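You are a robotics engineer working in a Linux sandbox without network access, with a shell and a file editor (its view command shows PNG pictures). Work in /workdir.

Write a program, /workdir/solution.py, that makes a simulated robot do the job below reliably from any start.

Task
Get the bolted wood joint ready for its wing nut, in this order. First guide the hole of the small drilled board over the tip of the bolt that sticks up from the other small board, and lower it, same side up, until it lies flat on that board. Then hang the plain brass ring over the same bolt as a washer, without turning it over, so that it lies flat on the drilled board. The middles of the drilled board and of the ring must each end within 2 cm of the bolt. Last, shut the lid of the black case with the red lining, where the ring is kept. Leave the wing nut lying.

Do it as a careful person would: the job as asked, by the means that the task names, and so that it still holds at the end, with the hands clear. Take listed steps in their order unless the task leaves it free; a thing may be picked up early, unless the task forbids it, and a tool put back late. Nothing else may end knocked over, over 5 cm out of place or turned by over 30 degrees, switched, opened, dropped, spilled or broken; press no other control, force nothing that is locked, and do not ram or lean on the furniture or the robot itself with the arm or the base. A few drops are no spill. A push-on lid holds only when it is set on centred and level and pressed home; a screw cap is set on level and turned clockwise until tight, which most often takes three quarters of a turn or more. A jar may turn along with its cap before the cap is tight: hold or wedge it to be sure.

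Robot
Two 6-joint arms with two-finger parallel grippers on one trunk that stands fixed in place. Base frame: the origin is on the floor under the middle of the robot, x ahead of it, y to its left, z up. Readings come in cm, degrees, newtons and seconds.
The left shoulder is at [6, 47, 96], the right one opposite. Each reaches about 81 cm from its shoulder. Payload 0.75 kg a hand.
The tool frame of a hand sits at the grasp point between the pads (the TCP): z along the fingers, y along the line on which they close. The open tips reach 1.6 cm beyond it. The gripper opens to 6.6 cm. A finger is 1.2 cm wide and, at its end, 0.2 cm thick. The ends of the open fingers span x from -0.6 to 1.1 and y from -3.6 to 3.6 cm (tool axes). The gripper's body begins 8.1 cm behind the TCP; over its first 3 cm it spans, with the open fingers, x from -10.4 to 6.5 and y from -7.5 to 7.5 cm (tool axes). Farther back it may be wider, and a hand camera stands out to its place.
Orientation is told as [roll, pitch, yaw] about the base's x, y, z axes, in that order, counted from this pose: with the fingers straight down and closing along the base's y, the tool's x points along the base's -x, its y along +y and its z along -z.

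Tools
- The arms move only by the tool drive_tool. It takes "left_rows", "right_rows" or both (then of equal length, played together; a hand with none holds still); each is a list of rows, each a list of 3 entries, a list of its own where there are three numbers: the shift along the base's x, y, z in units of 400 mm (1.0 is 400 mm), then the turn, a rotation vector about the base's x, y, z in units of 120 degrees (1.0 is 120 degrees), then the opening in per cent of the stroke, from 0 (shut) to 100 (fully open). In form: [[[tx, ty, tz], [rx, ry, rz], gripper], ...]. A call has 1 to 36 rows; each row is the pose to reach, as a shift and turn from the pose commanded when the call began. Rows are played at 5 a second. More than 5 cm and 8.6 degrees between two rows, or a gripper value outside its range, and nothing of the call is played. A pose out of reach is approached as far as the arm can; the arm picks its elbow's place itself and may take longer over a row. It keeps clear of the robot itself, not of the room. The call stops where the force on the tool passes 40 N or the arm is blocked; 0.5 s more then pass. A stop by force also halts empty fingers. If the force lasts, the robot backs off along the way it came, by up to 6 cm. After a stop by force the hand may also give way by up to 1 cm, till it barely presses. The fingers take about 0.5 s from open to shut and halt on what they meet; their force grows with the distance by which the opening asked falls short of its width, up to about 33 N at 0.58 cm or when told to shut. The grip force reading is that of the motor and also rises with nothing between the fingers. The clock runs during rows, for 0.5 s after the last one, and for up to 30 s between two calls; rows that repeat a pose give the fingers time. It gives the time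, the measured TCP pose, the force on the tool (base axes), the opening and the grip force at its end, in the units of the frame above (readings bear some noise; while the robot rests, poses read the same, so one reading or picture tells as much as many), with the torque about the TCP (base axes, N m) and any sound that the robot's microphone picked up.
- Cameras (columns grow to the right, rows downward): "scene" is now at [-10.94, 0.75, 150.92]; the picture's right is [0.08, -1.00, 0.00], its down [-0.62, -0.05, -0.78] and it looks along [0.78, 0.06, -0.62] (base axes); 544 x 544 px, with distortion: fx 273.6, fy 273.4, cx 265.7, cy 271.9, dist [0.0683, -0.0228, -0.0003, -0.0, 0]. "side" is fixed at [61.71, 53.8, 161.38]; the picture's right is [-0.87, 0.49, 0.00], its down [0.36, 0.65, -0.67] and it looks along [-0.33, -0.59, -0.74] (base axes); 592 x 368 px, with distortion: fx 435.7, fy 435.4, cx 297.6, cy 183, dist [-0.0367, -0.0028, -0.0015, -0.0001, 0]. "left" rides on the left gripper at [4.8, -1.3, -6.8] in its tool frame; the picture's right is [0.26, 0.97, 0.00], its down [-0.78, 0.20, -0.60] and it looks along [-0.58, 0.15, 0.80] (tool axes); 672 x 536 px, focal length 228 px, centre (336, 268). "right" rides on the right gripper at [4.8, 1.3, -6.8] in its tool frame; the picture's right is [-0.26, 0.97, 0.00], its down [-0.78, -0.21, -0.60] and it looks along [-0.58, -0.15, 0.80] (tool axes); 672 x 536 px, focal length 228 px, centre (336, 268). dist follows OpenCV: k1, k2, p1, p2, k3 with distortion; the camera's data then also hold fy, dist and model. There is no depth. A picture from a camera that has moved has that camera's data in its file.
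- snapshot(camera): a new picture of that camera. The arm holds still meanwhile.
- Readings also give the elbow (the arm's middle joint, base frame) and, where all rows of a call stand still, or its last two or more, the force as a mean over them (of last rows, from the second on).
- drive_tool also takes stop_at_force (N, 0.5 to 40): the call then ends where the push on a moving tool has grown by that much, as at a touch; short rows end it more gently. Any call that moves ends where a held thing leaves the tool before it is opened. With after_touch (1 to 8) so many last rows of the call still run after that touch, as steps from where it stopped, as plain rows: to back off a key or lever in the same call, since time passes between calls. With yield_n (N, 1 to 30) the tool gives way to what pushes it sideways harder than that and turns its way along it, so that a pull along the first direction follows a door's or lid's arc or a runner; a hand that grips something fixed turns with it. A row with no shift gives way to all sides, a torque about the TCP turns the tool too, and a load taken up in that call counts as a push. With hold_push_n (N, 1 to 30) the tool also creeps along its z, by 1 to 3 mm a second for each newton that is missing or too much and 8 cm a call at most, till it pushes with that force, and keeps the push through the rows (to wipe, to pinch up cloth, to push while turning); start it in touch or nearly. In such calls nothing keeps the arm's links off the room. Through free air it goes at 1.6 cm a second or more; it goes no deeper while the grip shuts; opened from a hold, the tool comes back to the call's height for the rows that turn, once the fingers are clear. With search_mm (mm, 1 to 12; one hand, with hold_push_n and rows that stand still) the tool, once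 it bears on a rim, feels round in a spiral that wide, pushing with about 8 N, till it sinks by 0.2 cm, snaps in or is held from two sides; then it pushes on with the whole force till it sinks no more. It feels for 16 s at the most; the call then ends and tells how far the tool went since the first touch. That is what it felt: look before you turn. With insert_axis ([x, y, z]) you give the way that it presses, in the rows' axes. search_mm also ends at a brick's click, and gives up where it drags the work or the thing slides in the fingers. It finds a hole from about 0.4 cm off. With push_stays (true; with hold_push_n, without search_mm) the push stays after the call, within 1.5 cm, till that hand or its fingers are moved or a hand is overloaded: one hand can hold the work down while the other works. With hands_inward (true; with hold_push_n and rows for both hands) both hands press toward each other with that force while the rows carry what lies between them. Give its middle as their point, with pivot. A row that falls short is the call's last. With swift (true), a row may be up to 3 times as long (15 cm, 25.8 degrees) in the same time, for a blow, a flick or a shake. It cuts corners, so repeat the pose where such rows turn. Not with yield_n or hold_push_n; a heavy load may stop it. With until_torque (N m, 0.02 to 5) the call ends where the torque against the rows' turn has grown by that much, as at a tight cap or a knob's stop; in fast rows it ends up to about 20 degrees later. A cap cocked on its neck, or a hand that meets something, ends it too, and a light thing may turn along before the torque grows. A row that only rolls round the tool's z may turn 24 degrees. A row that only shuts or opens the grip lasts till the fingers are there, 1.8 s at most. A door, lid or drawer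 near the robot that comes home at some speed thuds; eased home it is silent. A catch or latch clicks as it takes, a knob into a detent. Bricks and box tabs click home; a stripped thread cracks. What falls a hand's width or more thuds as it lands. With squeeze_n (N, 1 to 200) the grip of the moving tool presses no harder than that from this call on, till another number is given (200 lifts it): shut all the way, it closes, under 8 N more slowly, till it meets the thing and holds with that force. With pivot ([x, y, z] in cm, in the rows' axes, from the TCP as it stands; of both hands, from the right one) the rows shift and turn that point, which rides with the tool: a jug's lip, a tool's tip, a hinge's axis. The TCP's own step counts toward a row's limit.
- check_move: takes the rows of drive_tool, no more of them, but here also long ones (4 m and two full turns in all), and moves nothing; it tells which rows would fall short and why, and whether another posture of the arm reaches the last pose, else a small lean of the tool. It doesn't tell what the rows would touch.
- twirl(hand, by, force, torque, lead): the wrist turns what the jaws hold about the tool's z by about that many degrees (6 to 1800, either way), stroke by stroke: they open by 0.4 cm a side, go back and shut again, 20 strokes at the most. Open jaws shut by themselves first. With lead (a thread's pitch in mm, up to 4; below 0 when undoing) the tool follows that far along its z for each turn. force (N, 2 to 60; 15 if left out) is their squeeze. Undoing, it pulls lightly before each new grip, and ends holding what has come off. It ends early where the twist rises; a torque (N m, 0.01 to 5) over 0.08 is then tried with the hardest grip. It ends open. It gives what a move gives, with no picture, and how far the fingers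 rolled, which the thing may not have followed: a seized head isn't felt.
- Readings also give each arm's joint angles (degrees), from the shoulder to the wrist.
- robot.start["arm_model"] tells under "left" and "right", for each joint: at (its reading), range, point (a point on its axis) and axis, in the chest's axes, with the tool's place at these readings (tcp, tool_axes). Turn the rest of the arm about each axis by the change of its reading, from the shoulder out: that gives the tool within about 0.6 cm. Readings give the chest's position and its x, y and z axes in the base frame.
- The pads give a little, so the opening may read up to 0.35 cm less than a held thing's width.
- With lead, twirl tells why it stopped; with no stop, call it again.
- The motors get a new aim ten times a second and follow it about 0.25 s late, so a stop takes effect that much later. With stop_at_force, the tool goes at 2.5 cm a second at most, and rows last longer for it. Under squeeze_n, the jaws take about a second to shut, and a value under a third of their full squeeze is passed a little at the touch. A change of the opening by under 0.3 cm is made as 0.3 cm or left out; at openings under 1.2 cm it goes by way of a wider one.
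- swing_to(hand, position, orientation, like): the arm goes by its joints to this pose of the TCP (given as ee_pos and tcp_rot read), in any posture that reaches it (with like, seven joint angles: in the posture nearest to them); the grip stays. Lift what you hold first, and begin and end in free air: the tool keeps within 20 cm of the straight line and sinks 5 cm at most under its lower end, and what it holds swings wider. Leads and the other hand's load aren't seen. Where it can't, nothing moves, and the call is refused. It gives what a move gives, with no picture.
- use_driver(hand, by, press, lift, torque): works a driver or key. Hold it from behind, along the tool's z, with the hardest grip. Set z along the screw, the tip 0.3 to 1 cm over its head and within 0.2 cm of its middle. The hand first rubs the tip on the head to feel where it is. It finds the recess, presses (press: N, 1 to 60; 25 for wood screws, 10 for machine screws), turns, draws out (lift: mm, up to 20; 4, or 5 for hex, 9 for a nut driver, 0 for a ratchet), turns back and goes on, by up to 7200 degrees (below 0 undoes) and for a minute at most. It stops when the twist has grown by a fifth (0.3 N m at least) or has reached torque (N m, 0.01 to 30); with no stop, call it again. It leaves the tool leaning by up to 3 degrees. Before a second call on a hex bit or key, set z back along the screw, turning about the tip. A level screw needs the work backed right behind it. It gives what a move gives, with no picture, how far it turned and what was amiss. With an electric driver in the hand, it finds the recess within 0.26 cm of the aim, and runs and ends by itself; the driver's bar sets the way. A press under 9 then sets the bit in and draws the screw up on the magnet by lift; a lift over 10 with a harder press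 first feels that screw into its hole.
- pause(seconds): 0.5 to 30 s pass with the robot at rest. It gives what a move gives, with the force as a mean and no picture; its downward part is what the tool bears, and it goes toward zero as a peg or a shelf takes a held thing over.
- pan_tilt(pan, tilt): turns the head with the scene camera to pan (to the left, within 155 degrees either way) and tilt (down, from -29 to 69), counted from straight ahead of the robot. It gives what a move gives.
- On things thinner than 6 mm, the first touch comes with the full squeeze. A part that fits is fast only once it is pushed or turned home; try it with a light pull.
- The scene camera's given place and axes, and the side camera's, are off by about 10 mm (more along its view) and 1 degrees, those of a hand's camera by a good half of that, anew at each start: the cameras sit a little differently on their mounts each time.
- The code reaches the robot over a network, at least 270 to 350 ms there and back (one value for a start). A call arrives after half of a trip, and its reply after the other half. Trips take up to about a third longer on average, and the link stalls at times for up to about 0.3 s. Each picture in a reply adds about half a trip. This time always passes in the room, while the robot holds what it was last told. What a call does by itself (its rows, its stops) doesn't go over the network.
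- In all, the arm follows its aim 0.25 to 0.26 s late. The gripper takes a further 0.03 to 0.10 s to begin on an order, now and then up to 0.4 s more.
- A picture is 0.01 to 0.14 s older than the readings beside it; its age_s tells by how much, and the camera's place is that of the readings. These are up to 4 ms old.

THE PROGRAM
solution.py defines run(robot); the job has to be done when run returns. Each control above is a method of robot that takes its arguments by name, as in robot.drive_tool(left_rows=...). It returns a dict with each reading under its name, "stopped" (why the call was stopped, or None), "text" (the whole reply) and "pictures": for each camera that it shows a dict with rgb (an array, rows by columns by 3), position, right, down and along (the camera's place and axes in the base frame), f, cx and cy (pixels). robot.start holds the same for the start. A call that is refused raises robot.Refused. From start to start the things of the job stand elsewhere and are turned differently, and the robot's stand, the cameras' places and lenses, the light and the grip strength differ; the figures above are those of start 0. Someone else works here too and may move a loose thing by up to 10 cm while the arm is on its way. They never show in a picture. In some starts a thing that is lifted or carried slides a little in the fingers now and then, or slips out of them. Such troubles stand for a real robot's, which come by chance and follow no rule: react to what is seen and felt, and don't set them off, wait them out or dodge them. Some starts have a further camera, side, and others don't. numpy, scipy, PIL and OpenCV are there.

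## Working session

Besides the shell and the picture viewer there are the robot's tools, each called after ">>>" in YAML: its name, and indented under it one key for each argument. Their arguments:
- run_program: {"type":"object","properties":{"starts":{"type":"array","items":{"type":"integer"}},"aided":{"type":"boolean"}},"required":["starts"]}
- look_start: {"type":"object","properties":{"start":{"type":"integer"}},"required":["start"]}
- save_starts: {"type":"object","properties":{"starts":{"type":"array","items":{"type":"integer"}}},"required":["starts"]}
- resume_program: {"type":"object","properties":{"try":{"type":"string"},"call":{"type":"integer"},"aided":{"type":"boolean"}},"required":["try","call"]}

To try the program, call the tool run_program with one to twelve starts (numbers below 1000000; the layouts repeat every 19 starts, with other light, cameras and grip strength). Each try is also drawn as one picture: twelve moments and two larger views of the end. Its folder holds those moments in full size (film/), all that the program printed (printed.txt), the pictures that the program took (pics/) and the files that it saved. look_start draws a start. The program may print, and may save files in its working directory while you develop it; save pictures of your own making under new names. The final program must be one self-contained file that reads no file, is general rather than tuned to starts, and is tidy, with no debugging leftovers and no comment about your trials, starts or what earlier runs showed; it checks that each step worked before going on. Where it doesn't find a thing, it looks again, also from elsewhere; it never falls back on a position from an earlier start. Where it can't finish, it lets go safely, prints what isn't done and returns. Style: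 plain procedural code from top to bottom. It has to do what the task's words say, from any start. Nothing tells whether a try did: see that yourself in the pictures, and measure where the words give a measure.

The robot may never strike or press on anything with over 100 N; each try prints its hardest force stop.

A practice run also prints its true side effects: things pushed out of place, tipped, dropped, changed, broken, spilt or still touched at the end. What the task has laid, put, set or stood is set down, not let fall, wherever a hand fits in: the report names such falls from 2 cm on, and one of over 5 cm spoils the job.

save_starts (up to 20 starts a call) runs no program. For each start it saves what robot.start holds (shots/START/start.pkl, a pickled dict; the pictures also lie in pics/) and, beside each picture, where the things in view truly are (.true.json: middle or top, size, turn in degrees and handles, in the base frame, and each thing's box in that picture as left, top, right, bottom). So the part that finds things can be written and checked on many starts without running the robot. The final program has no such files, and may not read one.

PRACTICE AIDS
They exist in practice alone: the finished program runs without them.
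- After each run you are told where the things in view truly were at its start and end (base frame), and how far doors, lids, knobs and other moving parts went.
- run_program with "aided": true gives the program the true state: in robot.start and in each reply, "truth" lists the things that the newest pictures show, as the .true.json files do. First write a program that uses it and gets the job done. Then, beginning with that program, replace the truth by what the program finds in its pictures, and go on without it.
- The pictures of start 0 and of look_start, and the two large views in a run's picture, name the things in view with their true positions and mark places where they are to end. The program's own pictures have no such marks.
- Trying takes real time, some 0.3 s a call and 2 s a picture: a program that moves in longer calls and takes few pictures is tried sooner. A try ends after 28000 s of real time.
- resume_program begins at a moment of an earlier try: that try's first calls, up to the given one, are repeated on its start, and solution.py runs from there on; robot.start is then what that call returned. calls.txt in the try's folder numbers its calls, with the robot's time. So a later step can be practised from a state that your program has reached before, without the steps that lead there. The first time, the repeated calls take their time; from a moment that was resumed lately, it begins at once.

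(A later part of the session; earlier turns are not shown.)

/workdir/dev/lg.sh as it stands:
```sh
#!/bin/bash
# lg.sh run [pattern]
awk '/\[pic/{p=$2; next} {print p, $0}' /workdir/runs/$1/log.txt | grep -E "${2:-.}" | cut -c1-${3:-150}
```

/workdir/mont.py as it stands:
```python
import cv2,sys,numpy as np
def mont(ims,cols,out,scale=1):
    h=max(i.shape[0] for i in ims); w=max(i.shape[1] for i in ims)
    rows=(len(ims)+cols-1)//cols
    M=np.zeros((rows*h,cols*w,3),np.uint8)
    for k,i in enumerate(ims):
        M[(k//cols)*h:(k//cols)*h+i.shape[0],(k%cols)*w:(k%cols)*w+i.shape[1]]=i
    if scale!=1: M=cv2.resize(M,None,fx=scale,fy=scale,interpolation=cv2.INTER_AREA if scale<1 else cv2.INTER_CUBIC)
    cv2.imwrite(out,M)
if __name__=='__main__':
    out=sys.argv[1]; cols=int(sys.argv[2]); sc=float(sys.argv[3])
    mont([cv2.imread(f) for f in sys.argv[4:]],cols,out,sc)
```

>>> run_program:
  starts: [0,1,2,3,4,5,6,8,9,18]
  aided: true

```text
start 0: the program ran to its end; ended at 398 s after 269 calls; force stops 5, the hardest at 40 N; side effects: brass ring was dropped, not set down; picture: runs/029_start0/film.png
truly, at the start (base frame, cm): drilled board middle [39.1, 24.4, 80.9], turned -90.0 degrees; board with bolt middle [44.4, 6.4, 83.1], turned 22.0 degrees; brass ring middle [37.9, -10.3, 85.4], turned -90.0 degrees; red-lined case lid middle [52.7, -15.4, 92.2], turned to 104.0 degrees (shut 0.0, open 104.0); cleaner spray trigger middle [41.7, -30.1, 102.6], turned to -0.0 degrees (shut 0.0, open 22.0); buffing pad middle [37.9, -10.3, 82.9], turned -90.0 degrees; weed control spray trigger middle [50.9, -29.5, 102.6], turned to -0.0 degrees (shut 0.0, open 22.0); cleaner spray bottle middle [39.3, -32.8, 93.5], turned -132.0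 degrees; red-lined case middle [42.0, -14.8, 82.5], turned -93.0 degrees; coiled black cable middle [43.8, -18.4, 81.6]; weed control spray bottle middle [48.5, -32.2, 93.5], turned -132.0 degrees; glue bottle cap middle [30.8, -48.3, 91.1], turned -150.0 degrees; wing nut middle [57.0, 13.0, 81.0], turned -90.0 degrees; small screwdriver middle [52.7, 31.2, 82.0], turned -2.0 degrees; glue bottle middle [30.8, -48.3, 86.2], turned -150.0 degrees; smoked plastic case lid middle [69.9, -12.2, 104.3], turned to -0.0 degrees (shut 0.0, open 100.0)
truly, at the end (base frame, cm): 
truly, parts that move: red-lined case lid turns from 0 (shut) to 104 (open) degrees: 104 at the start, 104 to 104 on the way, 104 at the end; cleaner spray trigger turns from 0 (shut) to 22 (open) degrees: -0 at the start, -0 to -0 on the way, -0 at the end; weed control spray trigger turns from 0 (shut) to 22 (open) degrees: -0 at the start, -0 to -0 on the way, -0 at the end; smoked plastic case lid turns from 0 (shut) to 100 (open) degrees: -0 at the start, -0 to -0 on the way, -0 at the end; pliers handle turns from 0 (shut) to 30 (open) degrees: 0 at the start, 0 to 0 on the way, 0 at the end; parts organiser lid turns from 0 (shut) to 92 (open) degrees: -0 at the start, -0 to -0 on the way, -0 at the end
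hang_ring: the thing slipped out of the fingers
check_ring: the ring is not round the bolt
hang_ring: the left hand was stopped: stopped in row 4 (left hand): the force on the tool passed its limit at 40 N (the readings are from after the stop); the commanded pose is now the measured one
check_ring: the ring is not round the bolt
hang_ring: the left hand was stopped: stopped in row 4 (left hand): the force on the tool passed its limit at 40 N (the readings are from after the stop); the commanded pose is now the measured one
check_ring: the ring is not round the bolt
hang_ring: the left hand was stopped: stopped in row 3 (left hand): the force on the tool passed its limit at 40 N (the readings are from after the stop); the commanded pose is now the measured one
check_ring: the ring is not round the bolt
hang_ring: the left hand was stopped: stopped in row 3 (left hand): the force on the tool passed its limit at 40 N (the readings are from after the stop); the commanded pose is now the measured one
check_ring: the ring is not round the bolt
hang_ring: the left hand was stopped: stopped in row 3 (left hand): the force on the tool passed its limit at 40 N (the readings are from after the stop); the commanded pose is now the measured one
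check_ring: the ring is not round the bolt
False

start 1: the program ran to its end; ended at 420 s after 274 calls; force stops 0; side effects: none; picture: runs/029_start1/film.png
truly, at the start (base frame, cm): drilled board middle [44.2, 20.6, 80.9], turned -90.0 degrees; board with bolt middle [49.9, 4.2, 83.1], turned -50.0 degrees; brass ring middle [42.9, -15.3, 85.4], turned -90.0 degrees; red-lined case lid middle [57.7, -20.4, 92.2], turned to 104.0 degrees (shut 0.0, open 104.0); cleaner spray trigger middle [46.7, -35.1, 102.6], turned to -0.0 degrees (shut 0.0, open 22.0); weed control spray trigger middle [55.9, -34.5, 102.6], turned to -0.0 degrees (shut 0.0, open 22.0); cleaner spray bottle middle [44.3, -37.8, 93.5], turned -132.0 degrees; buffing pad middle [42.9, -15.3, 82.9], turned -90.0 degrees; weed control spray bottle middle [53.5, -37.2, 93.5], turned -132.0 degrees; red-lined case middle [47.0, -19.8, 82.5], turned -93.0 degrees; coiled black cable middle [48.8, -23.4, 81.6]; glue bottle cap middle [35.8, -53.3, 91.1], turned -150.0 degrees; glue bottle middle [35.8, -53.3, 86.2], turned -150.0 degrees; putty tin middle [46.3, -58.5, 90.8], turned -150.0 degrees; smoked plastic case lid middle [74.9, -17.1, 104.3], turned to -0.0 degrees (shut 0.0, open 100.0); steel rod middle [50.3, -61.2, 97.2], turned 2.0 degrees
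truly, at the end (base frame, cm): drilled board middle [50.0, 4.3, 82.8], turned -107.0 degrees; board with bolt middle [49.9, 4.3, 83.1], turned -50.0 degrees; brass ring middle [46.6, -11.4, 82.8], turned 7.0 degrees; red-lined case lid middle [57.8, -20.4, 92.2], turned to 104.0 degrees (shut 0.0, open 104.0); wing nut middle [62.0, 8.0, 81.0], turned -90.0 degrees; small screwdriver middle [57.7, 26.2, 82.0], turned -2.0 degrees; buffing pad middle [43.0, -15.4, 82.9], turned -89.0 degrees; pliers handle middle [53.7, 28.6, 80.4], turned to 0.0 degrees (shut 0.0, open 30.0); pliers middle [53.5, 30.5, 80.4], turned -12.0 degrees; bent chrome tube middle [62.6, 25.3, 81.1], turned -106.0 degrees; cleaner spray trigger middle [46.7, -35.1, 102.6], turned to -0.0 degrees (shut 0.0, open 22.0); red-lined case middle [47.1, -19.9, 82.5], turned -93.0 degrees; coiled black cable middle [48.9, -23.5, 81.6]; cleaner spray bottle middle [44.3, -37.8, 93.5], turned -132.0 degrees; glue bottle cap middle [35.8, -53.3, 91.1], turned -150.0 degrees; weed control spray trigger middle [55.9, -34.5, 102.6], turned to -0.0 degrees (shut 0.0, open 22.0)
truly, parts that move: red-lined case lid turns from 0 (shut) to 104 (open) degrees: 104 at the start, 104 to 104 on the way, 104 at the end; cleaner spray trigger turns from 0 (shut) to 22 (open) degrees: -0 at the start, -0 to -0 on the way, -0 at the end; weed control spray trigger turns from 0 (shut) to 22 (open) degrees: -0 at the start, -0 to -0 on the way, -0 at the end; smoked plastic case lid turns from 0 (shut) to 100 (open) degrees: -0 at the start, -0 to -0 on the way, -0 at the end; pliers handle turns from 0 (shut) to 30 (open) degrees: 0 at the start, 0 to 0 on the way, 0 at the end; oilstone box lid turns from 0 (shut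) to 108 (open) degrees: 108 at the start, 108 to 108 on the way, 108 at the end; parts organiser lid turns from 0 (shut) to 92 (open) degrees: -0 at the start, -0 to -0 on the way, -0 at the end; hand drill crank turns from 0 (shut) to 360 (open) degrees: 0 at the start, 0 to 0 on the way, 0 at the end
hang_ring: the thing slipped out of the fingers
check_ring: the ring is not round the bolt
hang_ring: the ring was not found
check_ring: the ring is not round the bolt
hang_ring: the ring was not found
check_ring: the ring is not round the bolt
hang_ring: the ring was not found
check_ring: the ring is not round the bolt
hang_ring: the ring was not found
check_ring: the ring is not round the bolt
hang_ring: the ring was not found
check_ring: the ring is not round the bolt
False

start 2: the program ran to its end; ended at 391 s after 263 calls; force stops 0; side effects: brass ring was dropped, not set down; picture: runs/029_start2/film.png
truly, at the start (base frame, cm): drilled board middle [42.2, 16.3, 80.9], turned -90.0 degrees; board with bolt middle [39.2, 4.8, 83.1], turned 30.0 degrees; brass ring middle [37.9, -15.3, 85.4], turned -90.0 degrees; red-lined case lid middle [52.7, -20.4, 92.2], turned to 104.0 degrees (shut 0.0, open 104.0); cleaner spray trigger middle [41.7, -35.1, 102.6], turned to -0.0 degrees (shut 0.0, open 22.0); weed control spray trigger middle [50.9, -34.5, 102.6], turned to -0.0 degrees (shut 0.0, open 22.0); cleaner spray bottle middle [39.3, -37.8, 93.5], turned -132.0 degrees; weed control spray bottle middle [48.5, -37.2, 93.5], turned -132.0 degrees; buffing pad middle [37.9, -15.3, 82.9], turned -90.0 degrees; coiled black cable middle [43.8, -23.4, 81.6]; red-lined case middle [42.0, -19.8, 82.5], turned -93.0 degrees; glue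 bottle cap middle [30.8, -53.3, 91.1], turned -150.0 degrees; smoked plastic case lid middle [69.9, -17.1, 104.3], turned to -0.0 degrees (shut 0.0, open 100.0); smoked plastic case middle [70.0, -17.1, 101.0], turned -90.0 degrees; glue bottle middle [30.8, -53.3, 86.2], turned -150.0 degrees; 50 mm bolt middle [59.9, -21.6, 80.9], turned -75.0 degrees
truly, at the end (base frame, cm): drilled board middle [39.4, 4.9, 82.8], turned -114.0 degrees; board with bolt middle [39.4, 4.9, 83.1], turned 30.0 degrees; brass ring middle [37.7, -12.6, 82.8], turned -104.0 degrees; red-lined case lid middle [52.8, -20.4, 92.2], turned to 104.0 degrees (shut 0.0, open 104.0); small screwdriver middle [52.7, 26.2, 82.0], turned -2.0 degrees; cleaner spray trigger middle [41.7, -35.1, 102.6], turned to -0.0 degrees (shut 0.0, open 22.0); wing nut middle [57.0, 8.0, 81.0], turned -90.0 degrees; pliers handle middle [48.7, 28.6, 80.4], turned to 0.0 degrees (shut 0.0, open 30.0); pliers middle [48.5, 30.5, 80.4], turned -12.0 degrees; buffing pad middle [37.8, -16.3, 82.9], turned -87.0 degrees; bent chrome tube middle [57.6, 25.3, 81.1], turned -106.0 degrees; weed control spray trigger middle [50.9, -34.5, 102.6], turned to -0.0 degrees (shut 0.0, open 22.0); red-lined case middle [42.1, -20.0, 82.5], turned -92.0 degrees; cleaner spray bottle middle [39.3, -37.8, 93.5], turned -132.0 degrees; 30 mm bolt middle [63.3, -1.9, 80.9], turned -115.0 degrees; glue bottle cap middle [30.8, -53.3, 91.1], turned -150.0 degrees
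truly, parts that move: red-lined case lid turns from 0 (shut) to 104 (open) degrees: 104 at the start, 104 to 104 on the way, 104 at the end; cleaner spray trigger turns from 0 (shut) to 22 (open) degrees: -0 at the start, -0 to -0 on the way, -0 at the end; weed control spray trigger turns from 0 (shut) to 22 (open) degrees: -0 at the start, -0 to -0 on the way, -0 at the end; smoked plastic case lid turns from 0 (shut) to 100 (open) degrees: -0 at the start, -0 to -0 on the way, -0 at the end; pliers handle turns from 0 (shut) to 30 (open) degrees: 0 at the start, 0 to 0 on the way, 0 at the end; hand drill crank turns from 0 (shut) to 360 (open) degrees: 0 at the start, 0 to 0 on the way, 0 at the end; oilstone box lid turns from 0 (shut) to 108 (open) degrees: 108 at the start, 108 to 108 on the way, 108 at the end
hang_ring: the thing slipped out of the fingers
check_ring: the ring is not round the bolt
hang_ring: the hand could not close in
check_ring: the ring is not round the bolt
hang_ring: the hand could not close in
check_ring: the ring is not round the bolt
hang_ring: the ring was not found
check_ring: the ring is not round the bolt
hang_ring: the ring was not found
check_ring: the ring is not round the bolt
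hang_ring: the ring was not found
check_ring: the ring is not round the bolt
False

start 3: the program ran to its end; ended at 234 s after 166 calls; force stops 0; side effects: none; picture: runs/029_start3/film.png
truly, at the start (base frame, cm): drilled board middle [37.3, 19.0, 80.9], turned -90.0 degrees; board with bolt middle [39.6, 4.6, 83.1], turned -95.0 degrees; brass ring middle [37.9, -15.3, 85.4], turned -90.0 degrees; red-lined case lid middle [52.7, -20.4, 92.2], turned to 104.0 degrees (shut 0.0, open 104.0); cleaner spray trigger middle [41.7, -35.1, 102.6], turned to -0.0 degrees (shut 0.0, open 22.0); weed control spray trigger middle [50.9, -34.5, 102.6], turned to -0.0 degrees (shut 0.0, open 22.0); cleaner spray bottle middle [39.3, -37.8, 93.5], turned -132.0 degrees; buffing pad middle [37.9, -15.3, 82.9], turned -90.0 degrees; weed control spray bottle middle [48.5, -37.2, 93.5], turned -132.0 degrees; red-lined case middle [42.0, -19.8, 82.5], turned -93.0 degrees; coiled black cable middle [43.8, -23.4, 81.6]; glue bottle cap middle [30.8, -53.3, 91.1], turned -150.0 degrees; wing nut middle [57.0, 8.0, 81.0], turned -90.0 degrees; small screwdriver middle [52.7, 26.2, 82.0], turned -2.0 degrees; smoked plastic case lid middle [69.9, -17.2, 104.3], turned to -0.0 degrees (shut 0.0, open 100.0); pliers handle middle [48.7, 28.6, 80.4], turned to 0.0 degrees (shut 0.0, open 30.0)
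truly, at the end (base frame, cm): drilled board middle [38.4, 8.0, 82.8], turned -115.0 degrees; board with bolt middle [38.3, 8.0, 83.1], turned -97.0 degrees; brass ring middle [38.6, 7.5, 84.2], turned 46.0 degrees; red-lined case lid middle [52.8, -20.5, 92.2], turned to 104.0 degrees (shut 0.0, open 104.0); small screwdriver middle [52.7, 26.2, 82.0], turned -2.0 degrees; cleaner spray trigger middle [41.7, -35.1, 102.6], turned to -0.0 degrees (shut 0.0, open 22.0); wing nut middle [57.0, 8.0, 81.0], turned -90.0 degrees; pliers handle middle [48.7, 28.6, 80.4], turned to 0.0 degrees (shut 0.0, open 30.0); buffing pad middle [37.7, -15.8, 82.9], turned -89.0 degrees; pliers middle [48.5, 30.5, 80.4], turned -12.0 degrees; bent chrome tube middle [57.7, 25.3, 81.1], turned -106.0 degrees; weed control spray trigger middle [50.9, -34.5, 102.6], turned to -0.0 degrees (shut 0.0, open 22.0); red-lined case middle [42.1, -20.1, 82.5], turned -92.0 degrees; cleaner spray bottle middle [39.3, -37.8, 93.5], turned -132.0 degrees; glue bottle cap middle [30.8, -53.3, 91.1], turned -150.0 degrees; coiled black cable middle [43.9, -23.7, 81.6]
truly, parts that move: red-lined case lid turns from 0 (shut) to 104 (open) degrees: 104 at the start, 104 to 104 on the way, 104 at the end; cleaner spray trigger turns from 0 (shut) to 22 (open) degrees: -0 at the start, -0 to -0 on the way, -0 at the end; weed control spray trigger turns from 0 (shut) to 22 (open) degrees: -0 at the start, -0 to -0 on the way, -0 at the end; smoked plastic case lid turns from 0 (shut) to 100 (open) degrees: -0 at the start, -0 to -0 on the way, -0 at the end; pliers handle turns from 0 (shut) to 30 (open) degrees: 0 at the start, 0 to 0 on the way, 0 at the end; parts organiser lid turns from 0 (shut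) to 92 (open) degrees: -0 at the start, -0 to -0 on the way, -0 at the end
hang_ring: the thing slipped out of the fingers
check_ring: the ring is not round the bolt
hang_ring: the hand could not close in
check_ring: the ring is not round the bolt
True

start 4: the program ran to its end; ended at 156 s after 105 calls; force stops 0; side effects: none; picture: runs/029_start4/film.png
truly, at the start (base frame, cm): drilled board middle [41.4, 21.0, 80.9], turned -90.0 degrees; board with bolt middle [39.1, 6.2, 83.1], turned -84.0 degrees; brass ring middle [37.9, -15.3, 85.4], turned -90.0 degrees; red-lined case lid middle [52.7, -20.4, 92.2], turned to 104.0 degrees (shut 0.0, open 104.0); cleaner spray trigger middle [41.7, -35.1, 102.6], turned to -0.0 degrees (shut 0.0, open 22.0); weed control spray trigger middle [50.9, -34.5, 102.6], turned to -0.0 degrees (shut 0.0, open 22.0); cleaner spray bottle middle [39.3, -37.8, 93.5], turned -132.0 degrees; weed control spray bottle middle [48.5, -37.2, 93.5], turned -132.0 degrees; buffing pad middle [37.9, -15.3, 82.9], turned -90.0 degrees; coiled black cable middle [43.8, -23.4, 81.6]; red-lined case middle [42.0, -19.8, 82.5], turned -93.0 degrees; glue bottle cap middle [30.8, -53.3, 91.1], turned -150.0 degrees; smoked plastic case lid middle [69.9, -17.1, 104.3], turned to -0.0 degrees (shut 0.0, open 100.0); glue bottle middle [30.8, -53.3, 86.2], turned -150.0 degrees; smoked plastic case middle [70.0, -17.1, 101.0], turned -90.0 degrees; putty tin middle [41.3, -58.5, 90.8], turned -150.0 degrees
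truly, at the end (base frame, cm): drilled board middle [39.3, 6.2, 82.8], turned -114.0 degrees; board with bolt middle [39.2, 6.2, 83.1], turned -84.0 degrees; brass ring middle [39.7, 6.0, 84.2], turned -63.0 degrees; red-lined case lid middle [52.7, -20.4, 92.2], turned to 104.0 degrees (shut 0.0, open 104.0); cleaner spray trigger middle [41.7, -35.1, 102.6], turned to -0.0 degrees (shut 0.0, open 22.0); wing nut middle [57.0, 8.0, 81.0], turned -90.0 degrees; small screwdriver middle [52.7, 26.2, 82.0], turned -2.0 degrees; buffing pad middle [38.1, -15.1, 82.9], turned -90.0 degrees; pliers handle middle [48.7, 28.6, 80.4], turned to 0.0 degrees (shut 0.0, open 30.0); bent chrome tube middle [57.6, 25.3, 81.1], turned -106.0 degrees; red-lined case middle [42.0, -19.8, 82.5], turned -93.0 degrees; weed control spray trigger middle [50.9, -34.5, 102.6], turned to -0.0 degrees (shut 0.0, open 22.0); cleaner spray bottle middle [39.3, -37.8, 93.5], turned -132.0 degrees; coiled black cable middle [43.8, -23.4, 81.6]; glue bottle cap middle [30.8, -53.3, 91.1], turned -150.0 degrees; weed control spray bottle middle [48.5, -37.2, 93.5], turned -132.0 degrees
truly, parts that move: red-lined case lid turns from 0 (shut) to 104 (open) degrees: 104 at the start, 104 to 104 on the way, 104 at the end; cleaner spray trigger turns from 0 (shut) to 22 (open) degrees: -0 at the start, -0 to -0 on the way, -0 at the end; weed control spray trigger turns from 0 (shut) to 22 (open) degrees: -0 at the start, -0 to -0 on the way, -0 at the end; smoked plastic case lid turns from 0 (shut) to 100 (open) degrees: -0 at the start, -0 to -0 on the way, -0 at the end; pliers handle turns from 0 (shut) to 30 (open) degrees: 0 at the start, 0 to 0 on the way, 0 at the end; oilstone box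 lid turns from 0 (shut) to 108 (open) degrees: 108 at the start, 108 to 108 on the way, 108 at the end; parts organiser lid turns from 0 (shut) to 92 (open) degrees: -0 at the start, -0 to -0 on the way, -0 at the end
hang_ring: the thing slipped out of the fingers
check_ring: the ring is not round the bolt
True

start 5: the program ran to its end; ended at 316 s after 226 calls; force stops 4, the hardest at 40 N; side effects: brass ring was dropped, not set down; picture: runs/029_start5/film.png
truly, at the start (base frame, cm): drilled board middle [35.3, 15.3, 80.9], turned -90.0 degrees; board with bolt middle [34.0, -1.9, 83.1], turned 5.0 degrees; brass ring middle [32.9, -15.3, 85.4], turned -90.0 degrees; red-lined case lid middle [47.7, -20.4, 92.2], turned to 104.0 degrees (shut 0.0, open 104.0); cleaner spray trigger middle [36.7, -35.1, 102.6], turned to -0.0 degrees (shut 0.0, open 22.0); weed control spray trigger middle [45.9, -34.5, 102.6], turned to -0.0 degrees (shut 0.0, open 22.0); cleaner spray bottle middle [34.3, -37.8, 93.5], turned -132.0 degrees; weed control spray bottle middle [43.5, -37.2, 93.5], turned -132.0 degrees; buffing pad middle [32.9, -15.3, 82.9], turned -90.0 degrees; coiled black cable middle [38.8, -23.4, 81.6]; red-lined case middle [37.0, -19.8, 82.5], turned -93.0 degrees; smoked plastic case lid middle [64.9, -17.2, 104.3], turned to -0.0 degrees (shut 0.0, open 100.0); smoked plastic case middle [65.0, -17.2, 101.0], turned -90.0 degrees; glue bottle cap middle [26.1, -53.3, 91.1], turned -152.0 degrees; clear storage box lid middle [68.5, -21.5, 99.0], turned to -0.0 degrees (shut 0.0, open 100.0); tape roll middle [65.5, -27.5, 90.2], turned -90.0 degrees
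truly, at the end (base frame, cm): drilled board middle [34.1, -1.9, 82.8], turned -100.0 degrees; board with bolt middle [34.0, -1.9, 83.1], turned 6.0 degrees; brass ring middle [33.3, -7.1, 80.4], turned 54.0 degrees; red-lined case lid middle [48.0, -20.9, 92.2], turned to 104.0 degrees (shut 0.0, open 104.0); cleaner spray trigger middle [36.7, -35.1, 102.6], turned to -0.0 degrees (shut 0.0, open 22.0); buffing pad middle [33.0, -16.4, 82.9], turned -88.0 degrees; wing nut middle [52.0, 8.0, 81.0], turned -90.0 degrees; weed control spray trigger middle [45.9, -34.5, 102.6], turned to -0.0 degrees (shut 0.0, open 22.0); red-lined case middle [37.3, -20.7, 82.5], turned -91.0 degrees; small screwdriver middle [47.7, 26.2, 82.0], turned -2.0 degrees; cleaner spray bottle middle [34.3, -37.8, 93.5], turned -132.0 degrees; pliers handle middle [43.7, 28.6, 80.4], turned to 0.0 degrees (shut 0.0, open 30.0); coiled black cable middle [39.2, -24.3, 81.6]; pliers middle [43.5, 30.5, 80.4], turned -12.0 degrees; bent chrome tube middle [52.7, 25.3, 81.1], turned -106.0 degrees; glue bottle cap middle [26.1, -53.3, 91.1], turned -152.0 degrees
truly, parts that move: red-lined case lid turns from 0 (shut) to 104 (open) degrees: 104 at the start, 104 to 104 on the way, 104 at the end; cleaner spray trigger turns from 0 (shut) to 22 (open) degrees: -0 at the start, -0 to -0 on the way, -0 at the end; weed control spray trigger turns from 0 (shut) to 22 (open) degrees: -0 at the start, -0 to -0 on the way, -0 at the end; smoked plastic case lid turns from 0 (shut) to 100 (open) degrees: -0 at the start, -0 to -0 on the way, -0 at the end; clear storage box lid turns from 0 (shut) to 100 (open) degrees: -0 at the start, -0 to -0 on the way, -0 at the end; pliers handle turns from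 0 (shut) to 30 (open) degrees: 0 at the start, 0 to 0 on the way, 0 at the end; oilstone box lid turns from 0 (shut) to 108 (open) degrees: 108 at the start, 108 to 108 on the way, 108 at the end; parts organiser lid turns from 0 (shut) to 92 (open) degrees: -0 at the start, -0 to -0 on the way, -0 at the end
hang_ring: the hand could not close in
check_ring: the ring is not round the bolt
hang_ring: the thing slipped out of the fingers
check_ring: the ring is not round the bolt
hang_ring: the left hand was stopped: stopped in row 4 (left hand): the force on the tool passed its limit at 40 N (the readings are from after the stop); the commanded pose is now the measured one
check_ring: the ring is not round the bolt
hang_ring: the left hand was stopped: stopped in row 4 (left hand): the force on the tool passed its limit at 40 N (the readings are from after the stop); the commanded pose is now the measured one
check_ring: the ring is not round the bolt
hang_ring: the left hand was stopped: stopped in row 4 (left hand): the force on the tool passed its limit at 40 N (the readings are from after the stop); the commanded pose is now the measured one
check_ring: the ring is not round the bolt
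hang_ring: the left hand was stopped: stopped in row 3 (left hand): the force on the tool passed its limit at 40 N (the readings are from after the stop); the commanded pose is now the measured one
check_ring: the ring is not round the bolt
False

start 6: the program ran to its end; ended at 156 s after 100 calls; force stops 0; side effects: none; picture: runs/029_start6/film.png
truly, at the start (base frame, cm): drilled board middle [39.9, 20.4, 80.9], turned -90.0 degrees; board with bolt middle [44.6, 5.7, 83.1], turned -80.0 degrees; brass ring middle [37.9, -15.3, 85.4], turned -90.0 degrees; red-lined case lid middle [52.7, -20.4, 92.2], turned to 104.0 degrees (shut 0.0, open 104.0); cleaner spray trigger middle [41.7, -35.1, 102.6], turned to -0.0 degrees (shut 0.0, open 22.0); weed control spray trigger middle [50.9, -34.5, 102.6], turned to -0.0 degrees (shut 0.0, open 22.0); cleaner spray bottle middle [39.3, -37.8, 93.5], turned -132.0 degrees; buffing pad middle [37.9, -15.3, 82.9], turned -90.0 degrees; red-lined case middle [42.0, -19.8, 82.5], turned -93.0 degrees; weed control spray bottle middle [48.5, -37.2, 93.5], turned -132.0 degrees; coiled black cable middle [43.8, -23.4, 81.6]; glue bottle cap middle [30.8, -53.3, 91.1], turned -150.0 degrees; wing nut middle [57.0, 8.0, 81.0], turned -90.0 degrees; small screwdriver middle [52.7, 26.2, 82.0], turned -2.0 degrees; pliers handle middle [48.7, 28.6, 80.4], turned to 0.0 degrees (shut 0.0, open 30.0); pliers middle [48.5, 30.5, 80.4], turned -12.0 degrees
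truly, at the end (base frame, cm): drilled board middle [44.7, 5.7, 82.8], turned -110.0 degrees; board with bolt middle [44.7, 5.8, 83.1], turned -80.0 degrees; brass ring middle [44.8, 5.7, 84.2], turned -64.0 degrees; red-lined case lid middle [52.7, -20.4, 92.2], turned to 104.0 degrees (shut 0.0, open 104.0); wing nut middle [57.0, 8.0, 81.0], turned -90.0 degrees; small screwdriver middle [52.7, 26.2, 82.0], turned -2.0 degrees; buffing pad middle [37.8, -15.4, 82.9], turned -90.0 degrees; pliers handle middle [48.7, 28.6, 80.4], turned to 0.0 degrees (shut 0.0, open 30.0); cleaner spray trigger middle [41.7, -35.1, 102.6], turned to -0.0 degrees (shut 0.0, open 22.0); bent chrome tube middle [57.6, 25.3, 81.1], turned -106.0 degrees; pliers middle [48.5, 30.5, 80.4], turned -12.0 degrees; red-lined case middle [42.0, -19.8, 82.5], turned -93.0 degrees; coiled black cable middle [43.8, -23.4, 81.6]; weed control spray trigger middle [50.9, -34.5, 102.6], turned to -0.0 degrees (shut 0.0, open 22.0); cleaner spray bottle middle [39.3, -37.8, 93.5], turned -132.0 degrees; glue bottle cap middle [30.8, -53.3, 91.1], turned -150.0 degrees
truly, parts that move: red-lined case lid turns from 0 (shut) to 104 (open) degrees: 104 at the start, 104 to 104 on the way, 104 at the end; cleaner spray trigger turns from 0 (shut) to 22 (open) degrees: -0 at the start, -0 to -0 on the way, -0 at the end; weed control spray trigger turns from 0 (shut) to 22 (open) degrees: -0 at the start, -0 to -0 on the way, -0 at the end; pliers handle turns from 0 (shut) to 30 (open) degrees: 0 at the start, 0 to 0 on the way, 0 at the end; oilstone box lid turns from 0 (shut) to 108 (open) degrees: 108 at the start, 108 to 108 on the way, 108 at the end; parts organiser lid turns from 0 (shut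) to 92 (open) degrees: -0 at the start, -0 to -0 on the way, -0 at the end; smoked plastic case lid turns from 0 (shut) to 100 (open) degrees: -0 at the start, -0 to -0 on the way, -0 at the end
hang_ring: the thing slipped out of the fingers
check_ring: the ring is not round the bolt
True

start 8: the program ran to its end; ended at 347 s after 234 calls; force stops 5, the hardest at 40 N; side effects: brass ring was dropped, not set down; picture: runs/029_start8/film.png
truly, at the start (base frame, cm): drilled board middle [43.4, 14.2, 80.9], turned -90.0 degrees; board with bolt middle [47.1, 2.7, 83.1], turned 162.0 degrees; brass ring middle [42.9, -10.3, 85.4], turned -90.0 degrees; red-lined case lid middle [57.7, -15.4, 92.2], turned to 104.0 degrees (shut 0.0, open 104.0); cleaner spray trigger middle [46.7, -30.1, 102.6], turned to -0.0 degrees (shut 0.0, open 22.0); weed control spray trigger middle [55.9, -29.5, 102.6], turned to -0.0 degrees (shut 0.0, open 22.0); cleaner spray bottle middle [44.3, -32.8, 93.5], turned -132.0 degrees; weed control spray bottle middle [53.5, -32.2, 93.5], turned -132.0 degrees; glue bottle cap middle [35.8, -48.3, 91.1], turned -150.0 degrees; buffing pad middle [42.9, -10.3, 82.9], turned -90.0 degrees; coiled black cable middle [48.8, -18.4, 81.6]; red-lined case middle [47.0, -14.8, 82.5], turned -93.0 degrees; glue bottle middle [35.8, -48.3, 86.2], turned -150.0 degrees; putty tin middle [46.3, -53.5, 90.8], turned -150.0 degrees; steel rod middle [50.3, -56.2, 97.2], turned 2.0 degrees; wax tin middle [45.3, -53.5, 85.0], turned -150.0 degrees
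truly, at the end (base frame, cm): drilled board middle [49.4, 0.4, 82.8], turned -107.0 degrees; board with bolt middle [49.3, 0.5, 83.1], turned 161.0 degrees; brass ring middle [44.9, -3.4, 80.4], turned 88.0 degrees; red-lined case lid middle [58.4, -17.1, 92.2], turned to 104.0 degrees (shut 0.0, open 104.0); buffing pad middle [43.5, -12.7, 82.9], turned -87.0 degrees; wing nut middle [62.0, 13.0, 81.0], turned -90.0 degrees; red-lined case middle [47.7, -17.1, 82.5], turned -90.0 degrees; cleaner spray trigger middle [46.7, -30.1, 102.6], turned to -0.0 degrees (shut 0.0, open 22.0); small screwdriver middle [57.7, 31.2, 82.0], turned -2.0 degrees; coiled black cable middle [49.7, -20.7, 81.6]; pliers handle middle [53.7, 33.6, 80.4], turned to 0.0 degrees (shut 0.0, open 30.0); bent chrome tube middle [62.6, 30.3, 81.1], turned -106.0 degrees; pliers middle [53.5, 35.5, 80.4], turned -12.0 degrees; glue bottle cap middle [35.8, -48.3, 91.1], turned -150.0 degrees; cleaner spray bottle middle [44.3, -32.8, 93.5], turned -132.0 degrees; weed control spray trigger middle [55.9, -29.6, 102.6], turned to -0.0 degrees (shut 0.0, open 22.0)
truly, parts that move: red-lined case lid turns from 0 (shut) to 104 (open) degrees: 104 at the start, 104 to 104 on the way, 104 at the end; cleaner spray trigger turns from 0 (shut) to 22 (open) degrees: -0 at the start, -0 to -0 on the way, -0 at the end; weed control spray trigger turns from 0 (shut) to 22 (open) degrees: -0 at the start, -0 to -0 on the way, -0 at the end; pliers handle turns from 0 (shut) to 30 (open) degrees: 0 at the start, 0 to 0 on the way, 0 at the end; parts organiser lid turns from 0 (shut) to 92 (open) degrees: -0 at the start, -0 to -0 on the way, -0 at the end; smoked plastic case lid turns from 0 (shut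) to 100 (open) degrees: -0 at the start, -0 to -0 on the way, -0 at the end
hang_ring: the thing slipped out of the fingers
check_ring: the ring is not round the bolt
hang_ring: the left hand was stopped: stopped in row 3 (left hand): the force on the tool passed its limit at 40 N (the readings are from after the stop); the commanded pose is now the measured one
check_ring: the ring is not round the bolt
hang_ring: the left hand was stopped: stopped in row 5 (left hand): the force on the tool passed its limit at 40 N (the readings are from after the stop); the commanded pose is now the measured one
check_ring: the ring is not round the bolt
hang_ring: the left hand was stopped: stopped in row 4 (left hand): the force on the tool passed its limit at 40 N (the readings are from after the stop); the commanded pose is now the measured one
check_ring: the ring is not round the bolt
hang_ring: the left hand was stopped: stopped in row 5 (left hand): the force on the tool passed its limit at 40 N (the readings are from after the stop); the commanded pose is now the measured one
check_ring: the ring is not round the bolt
hang_ring: the left hand was stopped: stopped in row 5 (left hand): the force on the tool passed its limit at 40 N (the readings are from after the stop); the commanded pose is now the measured one
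check_ring: the ring is not round the bolt
False

start 9: the program ran to its end; ended at 437 s after 275 calls; force stops 0; side effects: none; picture: runs/029_start9/film.png
truly, at the start (base frame, cm): drilled board middle [55.5, 15.3, 80.9], turned -90.0 degrees; board with bolt middle [46.2, 0.6, 83.1], turned 58.0 degrees; brass ring middle [42.9, -15.3, 85.4], turned -90.0 degrees; red-lined case lid middle [57.7, -20.4, 92.2], turned to 104.0 degrees (shut 0.0, open 104.0); cleaner spray trigger middle [46.7, -35.1, 102.6], turned to -0.0 degrees (shut 0.0, open 22.0); hand drill crank middle [48.6, 59.2, 84.9], turned to 0.0 degrees (shut 0.0, open 360.0); right case latch middle [41.0, 84.4, 87.2], turned to 140.0 degrees (shut 0.0, open 140.0); hand drill chuck middle [45.8, 63.5, 81.7], turned to 0.0 degrees (shut 0.0, open 360.0); flaring tool middle [51.9, 69.7, 82.5], turned 97.0 degrees; buffing pad middle [42.9, -15.3, 82.9], turned -90.0 degrees; weed control spray trigger middle [55.9, -34.5, 102.6], turned to -0.0 degrees (shut 0.0, open 22.0); cleaner spray bottle middle [44.3, -37.8, 93.5], turned -132.0 degrees; hand drill middle [48.0, 50.6, 81.8], turned 100.0 degrees; drill cord middle [47.0, 78.5, 79.4]; red-lined case middle [47.0, -19.8, 82.5], turned -93.0 degrees; coiled black cable middle [48.8, -23.4, 81.6]
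truly, at the end (base frame, cm): drilled board middle [46.3, 0.6, 82.8], turned -112.0 degrees; board with bolt middle [46.2, 0.6, 83.1], turned 58.0 degrees; brass ring middle [44.5, -3.3, 83.3], turned -64.0 degrees; red-lined case lid middle [57.7, -20.4, 92.2], turned to 104.0 degrees (shut 0.0, open 104.0); buffing pad middle [42.9, -15.3, 82.9], turned -90.0 degrees; wing nut middle [62.0, 8.0, 81.0], turned -90.0 degrees; small screwdriver middle [57.7, 26.2, 82.0], turned -2.0 degrees; red-lined case middle [47.0, -19.8, 82.5], turned -93.0 degrees; cleaner spray trigger middle [46.7, -35.1, 102.6], turned to -0.0 degrees (shut 0.0, open 22.0); pliers handle middle [53.7, 28.6, 80.4], turned to 0.0 degrees (shut 0.0, open 30.0); pliers middle [53.5, 30.5, 80.4], turned -12.0 degrees; bent chrome tube middle [62.6, 25.3, 81.1], turned -106.0 degrees; coiled black cable middle [48.8, -23.4, 81.6]; cleaner spray bottle middle [44.3, -37.8, 93.5], turned -132.0 degrees; glue bottle cap middle [35.8, -53.3, 91.1], turned -150.0 degrees; weed control spray trigger middle [55.9, -34.5, 102.6], turned to -0.0 degrees (shut 0.0, open 22.0)
truly, parts that move: red-lined case lid turns from 0 (shut) to 104 (open) degrees: 104 at the start, 104 to 104 on the way, 104 at the end; cleaner spray trigger turns from 0 (shut) to 22 (open) degrees: -0 at the start, -0 to -0 on the way, -0 at the end; hand drill crank turns from 0 (shut) to 360 (open) degrees: 0 at the start, 0 to 0 on the way, 0 at the end; right case latch turns from 0 (shut) to 140 (open) degrees: 140 at the start, 140 to 140 on the way, 140 at the end; hand drill chuck turns from 0 (shut) to 360 (open) degrees: 0 at the start, 0 to 0 on the way, 0 at the end; weed control spray trigger turns from 0 (shut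) to 22 (open) degrees: -0 at the start, -0 to -0 on the way, -0 at the end; pliers handle turns from 0 (shut) to 30 (open) degrees: 0 at the start, 0 to 0 on the way, 0 at the end; oilstone box lid turns from 0 (shut) to 108 (open) degrees: 108 at the start, 108 to 108 on the way, 108 at the end
hang_ring: the thing slipped out of the fingers
check_ring: the ring is not round the bolt
hang_ring: the hand could not close in
check_ring: the ring is not round the bolt
hang_ring: the hand could not close in
check_ring: the ring is not round the bolt
hang_ring: the hand could not close in
check_ring: the ring is not round the bolt
hang_ring: the ring was not found
check_ring: the ring is not round the bolt
hang_ring: the hand could not close in
check_ring: the ring is not round the bolt
False

start 18: the program ran to its end; ended at 110 s after 69 calls; force stops 0; side effects: none; picture: runs/029_start18/film.png
truly, at the start (base frame, cm): drilled board middle [46.2, 18.5, 80.9], turned -90.0 degrees; board with bolt middle [47.5, 3.0, 83.1], turned 84.0 degrees; brass ring middle [42.9, -15.3, 85.4], turned -90.0 degrees; red-lined case lid middle [57.7, -20.4, 92.2], turned to 104.0 degrees (shut 0.0, open 104.0); cleaner spray trigger middle [46.7, -35.1, 102.6], turned to -0.0 degrees (shut 0.0, open 22.0); buffing pad middle [42.9, -15.3, 82.9], turned -90.0 degrees; weed control spray trigger middle [55.9, -34.5, 102.6], turned to -0.0 degrees (shut 0.0, open 22.0); cleaner spray bottle middle [44.3, -37.8, 93.5], turned -132.0 degrees; red-lined case middle [47.0, -19.8, 82.5], turned -93.0 degrees; coiled black cable middle [48.8, -23.4, 81.6]; weed control spray bottle middle [53.5, -37.2, 93.5], turned -132.0 degrees; glue bottle cap middle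 [35.8, -53.3, 91.1], turned -150.0 degrees; small screwdriver middle [57.7, 26.2, 82.0], turned -2.0 degrees; glue bottle middle [35.8, -53.3, 86.2], turned -150.0 degrees; pliers handle middle [53.7, 28.6, 80.4], turned to 0.0 degrees (shut 0.0, open 30.0); wing nut middle [62.0, 8.0, 81.0], turned -90.0 degrees
truly, at the end (base frame, cm): drilled board middle [47.6, 3.0, 82.8], turned -110.0 degrees; board with bolt middle [47.6, 2.9, 83.1], turned 84.0 degrees; brass ring middle [46.9, 2.0, 84.2], turned -74.0 degrees; red-lined case lid middle [57.7, -20.4, 92.2], turned to 104.0 degrees (shut 0.0, open 104.0); wing nut middle [62.0, 8.0, 81.0], turned -90.0 degrees; buffing pad middle [43.0, -15.2, 82.9], turned -90.0 degrees; small screwdriver middle [57.7, 26.2, 82.0], turned -2.0 degrees; red-lined case middle [47.0, -19.8, 82.5], turned -93.0 degrees; pliers handle middle [53.7, 28.6, 80.4], turned to 0.0 degrees (shut 0.0, open 30.0); cleaner spray trigger middle [46.7, -35.1, 102.6], turned to -0.0 degrees (shut 0.0, open 22.0); bent chrome tube middle [62.6, 25.3, 81.1], turned -106.0 degrees; pliers middle [53.5, 30.5, 80.4], turned -12.0 degrees; coiled black cable middle [48.8, -23.4, 81.6]; cleaner spray bottle middle [44.3, -37.8, 93.5], turned -132.0 degrees; glue bottle cap middle [35.8, -53.3, 91.1], turned -150.0 degrees; weed control spray trigger middle [55.9, -34.5, 102.6], turned to -0.0 degrees (shut 0.0, open 22.0)
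truly, parts that move: red-lined case lid turns from 0 (shut) to 104 (open) degrees: 104 at the start, 104 to 104 on the way, 104 at the end; cleaner spray trigger turns from 0 (shut) to 22 (open) degrees: -0 at the start, -0 to -0 on the way, -0 at the end; weed control spray trigger turns from 0 (shut) to 22 (open) degrees: -0 at the start, -0 to -0 on the way, -0 at the end; pliers handle turns from 0 (shut) to 30 (open) degrees: 0 at the start, 0 to 0 on the way, 0 at the end; oilstone box lid turns from 0 (shut) to 108 (open) degrees: 108 at the start, 108 to 108 on the way, 108 at the end; parts organiser lid turns from 0 (shut) to 92 (open) degrees: -0 at the start, -0 to -0 on the way, -0 at the end; smoked plastic case lid turns from 0 (shut) to 100 (open) degrees: -0 at the start, -0 to -0 on the way, -0 at the end
hang_ring: the thing slipped out of the fingers
True
```

```bash
cd /workdir && for s in 0 1 2 3 4 5 6 8 9 18; do echo "== $s $(grep DROP runs/029_start$s/log.txt) | $(grep END runs/029_start$s/log.txt | cut -c28-150)"; done; dev/lg.sh 029_start5 "close (4.5|1.8|0) |ring \[|TROUBLE" 190 | sed -n 1,40p; cat dev/show.py
```

```text
== 0 DROP 0.77 [43.24  3.48 87.83] | 'centre': [37.9, -10.3, 85.4], 'size': [5.5, 5.6, 1.1], 'yaw': -90.0, 'tilt': 0, 'foot_top_z': [84.9, 86.0]}
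== 1 DROP 0.04 [ 42.73 -15.46  88.27] | 'centre': [46.6, -11.4, 82.8], 'size': [5.5, 5.6, 1.1], 'yaw': 7.0, 'tilt': 115, 'foot_top_z': [79.9, 85.6]}
== 2 DROP 0.13 [ 38.19 -12.49  87.88] | 'centre': [37.7, -12.6, 82.8], 'size': [5.5, 5.6, 1.1], 'yaw': -104.0, 'tilt': 69, 'foot_top_z': [79.5, 86.1]}
== 3 DROP 0.38 [38.45 -7.34 88.38] | 'centre': [38.6, 7.5, 84.2], 'size': [5.5, 5.6, 1.1], 'yaw': 46.0, 'tilt': 180, 'foot_top_z': [83.6, 84.8]}
== 4 DROP 0.02 [ 37.64 -15.6   88.31] | 'centre': [39.7, 6.0, 84.2], 'size': [5.5, 5.6, 1.1], 'yaw': -63.0, 'tilt': 0, 'foot_top_z': [83.6, 84.8]}
== 5 DROP 0.6 [33.26 -7.37 88.22] | 'centre': [33.3, -7.1, 80.4], 'size': [5.5, 5.6, 1.1], 'yaw': 54.0, 'tilt': 180, 'foot_top_z': [79.8, 81.0]}
== 6 DROP 0.46 [40.58 -5.84 88.25] | 'centre': [44.8, 5.7, 84.2], 'size': [5.5, 5.6, 1.1], 'yaw': -64.0, 'tilt': 0, 'foot_top_z': [83.6, 84.8]}
== 8 DROP 0.48 [45.24 -3.63 88.12] | 'centre': [44.9, -3.4, 80.4], 'size': [5.5, 5.6, 1.1], 'yaw': 88.0, 'tilt': 180, 'foot_top_z': [79.8, 81.0]}
== 9 DROP 0.83 [45.75 -1.6  88.13] | 'centre': [44.5, -3.3, 83.3], 'size': [5.5, 5.6, 1.1], 'yaw': -64.0, 'tilt': 28, 'foot_top_z': [81.0, 85.7]}
== 18 DROP 0.94 [47.49  2.58 88.05] | 'centre': [46.9, 2.0, 84.2], 'size': [5.5, 5.6, 1.1], 'yaw': -74.0, 'tilt': 0, 'foot_top_z': [83.6, 84.8]}
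17   close 0 [34.81 15.19 81.58] [0. 0.] [-0.03 -0.   -0.09]
26     ring [(array([ 32.69, -15.55,  85.35]), 1.0, 1.0)]
27     ring [(array([ 32.61, -15.38,  85.69]), 1.0, 1.0), (array([ 32.61, -15.39,  85.69]), 1.0, 1.0)]
27   close 4.5 [ 32.61 -15.38  85.69] [-0.19  0.08] [0.04 0.05 0.56]
28     ring [(array([ 32.63, -15.38,  85.73]), 0.98, 1.0), (array([ 32.53, -15.38,  85.45]), 0.81, 1.0)]
28   close 1.8 [ 32.63 -15.38  85.73] [-0.43  0.17] [ 0.08 -0.11 -0.05]
29     ring [(array([ 32.46, -15.36,  85.38]), 0.62, 1.0), (array([ 32.47, -15.36,  85.38]), 0.6, 1.0)]
29   close 0 [ 32.46 -15.36  85.38] [-0.2   0.74] [-0.2  -0.1  -0.17]
30     ring [(array([ 32.43, -15.41,  85.46]), 0.49, 0.98), (array([ 32.42, -15.42,  85.47]), 0.5, 0.95)]
31 TROUBLE hang_ring the hand could not close in 115.8 [ 32.28 -14.74  86.51] 6.51  {'name': 'drilled board', 'centre': [34.1, -1.9, 82.8], 'size': [5.0, 14.0, 1.9], 'yaw': -104.0, 'tilt': 0
32     ring [(array([33.52, -1.53, 84.56]), 0.21, 1.0), (array([ 32.55, -15.97,  85.14]), 0.83, 1.0)]
33     ring [(array([34.16, -2.15, 83.85]), 0.31, 1.0), (array([ 32.41, -16.06,  84.68]), 0.86, 1.0)]
34     ring [(array([33.97, -1.81, 84.64]), 0.31, 1.0), (array([ 32.77, -15.87,  85.39]), 0.88, 0.57)]
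35 TROUBLE check_ring the ring is not round the bolt 131.8 [28.44  3.95 93.33] 6.53  {'name': 'drilled board', 'centre': [34.1, -1.9, 82.8], 'size': [5.0, 14.0, 1.9], 'yaw': -104.0, 'tilt': 
37     ring [(array([ 32.68, -15.58,  85.4 ]), 1.0, 1.0)]
38     ring [(array([ 32.54, -15.36,  85.69]), 1.0, 1.0), (array([ 32.54, -15.36,  85.69]), 1.0, 1.0)]
38   close 4.5 [ 32.54 -15.36  85.69] [-0.34  0.4 ] [-0.02 -0.01  0.65]
39     ring [(array([ 32.52, -15.39,  85.71]), 0.98, 1.0), (array([ 32.53, -15.39,  85.71]), 0.98, 1.0)]
39   close 1.8 [ 32.52 -15.39  85.71] [-0.67  0.4 ] [ 0.   -0.18 -0.03]
40     ring [(array([ 32.54, -15.39,  85.76]), 0.95, 1.0), (array([ 32.55, -15.39,  85.76]), 0.95, 1.0)]
40   close 0 [ 32.54 -15.39  85.76] [-1.22  0.5 ] [ 0.07 -0.07 -0.03]
41 TROUBLE hang_ring the thing slipped out of the fingers 159.4 [33.11 -1.54 89.86] 0.0  {'name': 'drilled board', 'centre': [34.1, -1.6, 82.8], 'size': [5.0, 14.0, 1.9], 'yaw': -102.0, 'til
42     ring [(array([33.77, -1.52, 84.63]), 0.17, 1.0), (array([32.96, -6.99, 80.35]), 0.71, 1.0)]
43     ring [(array([33.44, -1.52, 84.71]), 0.17, 1.0), (array([32.59, -6.85, 80.34]), 0.64, 1.0)]
44     ring [(array([33.45, -1.22, 85.01]), 0.26, 1.0), (array([33.1 , -6.92, 80.76]), 0.69, 1.0)]
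45 TROUBLE check_ring the ring is not round the bolt 172.3 [28.42  3.98 93.32] 6.56  {'name': 'drilled board', 'centre': [34.1, -1.6, 82.8], 'size': [5.0, 14.0, 1.9], 'yaw': -102.0, 'tilt': 
48     ring [(array([ 31.63, -38.05,  85.66]), 0.18, 0.26)]
49     ring [(array([33.18, -6.79, 79.92]), 0.8, 0.83), (array([33.17, -6.78, 80.1 ]), 0.8, 0.83), (array([33.16, -6.78, 80.2 ]), 0.8, 0.83), (array([ 31.61, -38.79,  85.09]), 0.08, 0.31)]
50     ring [(array([33.  , -6.95, 80.48]), 0.86, 1.0), (array([33.  , -6.95, 80.48]), 0.86, 1.0)]
50   close 4.5 [33.   -6.95 80.48] [-0.16 -0.62] [ 0.07 -0.45  0.18]
51     ring [(array([32.96, -7.  , 80.41]), 0.76, 1.0), (array([32.96, -6.99, 80.4 ]), 0.79, 1.0)]
51   close 1.8 [32.96 -6.99 80.4 ] [ 0.34 -0.19] [-0.39  0.5  -1.87]
52 TROUBLE hang_ring the left hand was stopped: stopped in row 4 (left hand): the force on the tool passed its limit at 40 N (the readings are from after the stop); the commanded pose is now
53     ring [(array([33.98, -1.29, 85.76]), 0.29, 1.0), (array([32.88, -6.91, 80.61]), 0.69, 1.0)]
54     ring [(array([33.86, -1.87, 84.78]), 0.26, 1.0), (array([32.59, -6.86, 80.35]), 0.71, 1.0)]
55     ring [(array([34.06, -1.46, 85.13]), 0.31, 1.0), (array([33.09, -6.71, 81.02]), 0.62, 1.0)]
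56 TROUBLE check_ring the ring is not round the bolt 207.8 [28.47  3.89 93.27] 6.56  {'name': 'drilled board', 'centre': [34.0, -1.7, 82.8], 'size': [5.0, 14.0, 1.9], 'yaw': -101.0, 'tilt': 
59     ring [(array([ 31.58, -38.54,  85.69]), 0.17, 0.29)]
60     ring [(array([33.06, -6.99, 80.35]), 0.66, 0.83), (array([33.06, -7.  , 80.41]), 0.66, 0.83), (array([33.05, -7.  , 80.47]), 0.66, 0.83), (array([ 31.53, -39.5 ,  85.1 ]), 0.15, 0.31)
61     ring [(array([33.  , -6.98, 80.49]), 0.81, 1.0), (array([33.01, -6.98, 80.5 ]), 0.81, 1.0)]
import pickle,sys,cv2,numpy as np
sys.path.insert(0,'/workdir')
from mont import mont
# show.py out cols scale run:idx,idx run:tag
out,cols,sc=sys.argv[1],int(sys.argv[2]),float(sys.argv[3])
ims=[]
for a in sys.argv[4:]:
    run,sel=a.split(':')
    D=pickle.load(open(f'/workdir/runs/{run}/data.pkl','rb'))['pics']
    for s in sel.split(','):
        idx=range(len(D)) if s=='all' else [int(s)%len(D)] if s.lstrip('-').isdigit() else range(*map(int,s.split('..'))) if '..' in s else [i for i,p in enumerate(D) if p['tag']==s]
        for i in idx:
            if i>=len(D): continue
            im=D[i]['rgb']; im=np.ascontiguousarray((cv2.imdecode(im,1) if im.ndim<3 else im)[...,::-1])
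            cv2.putText(im,f"{run[4:]} {i} {D[i]['tag']}",(5,22),0,.7,(0,255,0),2)
            ims.append(im)
mont(ims,cols,out,sc)
```

```bash
cd /workdir && python3 dev/show.py v/a.png 3 0.66 029_start5:28,29,30,39,40,51 029_start8:-12 029_start9:-8 029_start0:-8; dev/lg.sh 029_start0 "close|TROUBLE" 150 | sed -n 8,24p
```

```text
27   close 1.8 [38.22 -9.56 85.06] [-0.03  0.56] [-0.04  0.04 -0.03]
28   close 0 [38.27 -9.57 85.08] [-0.09  0.29] [ 0.21  0.   -0.16]
29   close 0 [38.23 -9.58 85.07] [-0.19  0.86] [ 0.03 -0.04  0.11]
30 TROUBLE hang_ring the thing slipped out of the fingers 122.4 [44.05  7.41 89.08] 0.0  {'name': 'drilled board', 'centre': [44.6, 6.6, 82.8], 'size'
34 TROUBLE check_ring the ring is not round the bolt 137.2 [38.   11.92 91.99] 6.58  {'name': 'drilled board', 'centre': [44.6, 6.6, 82.8], 'size': [5
39   close 4.5 [47.2   1.42 80.14] [-0.17 -0.07] [ 1.08 -1.27 -1.34]
40   close 4.5 [47.16  1.36 79.91] [ 0.01 -0.34] [ 0.09 -0.1  -0.06]
41   close 1.8 [47.27  1.44 80.23] [ 0.12 -0.59] [-0.15  0.43 -0.6 ]
42   close 1.8 [47.27  1.42 80.19] [ 0.23 -0.73] [ 0.01  0.12 -0.15]
43   close 0 [47.32  1.46 80.18] [ 0.43 -0.92] [-0.19  0.46 -1.63]
44 TROUBLE hang_ring the left hand was stopped: stopped in row 4 (left hand): the force on the tool passed its limit at 40 N (the readings are from af
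48 TROUBLE check_ring the ring is not round the bolt 190.6 [38.09 11.67 92.74] 6.58  {'name': 'drilled board', 'centre': [44.6, 6.6, 82.8], 'size': [5
53   close 4.5 [47.19  1.43 80.22] [-1.12  0.62] [ 0.22 -0.26  0.08]
54   close 1.8 [47.24  1.43 80.25] [-1.02  0.54] [ 0.12 -0.   -0.43]
55   close 0 [47.31  1.47 80.2 ] [-0.96  0.54] [-0.18  0.53 -1.61]
56 TROUBLE hang_ring the left hand was stopped: stopped in row 4 (left hand): the force on the tool passed its limit at 40 N (the readings are from af
60 TROUBLE check_ring the ring is not round the bolt 240.8 [38.13 11.71 92.76] 6.58  {'name': 'drilled board', 'centre': [44.6, 6.6, 82.8], 'size': [5
```

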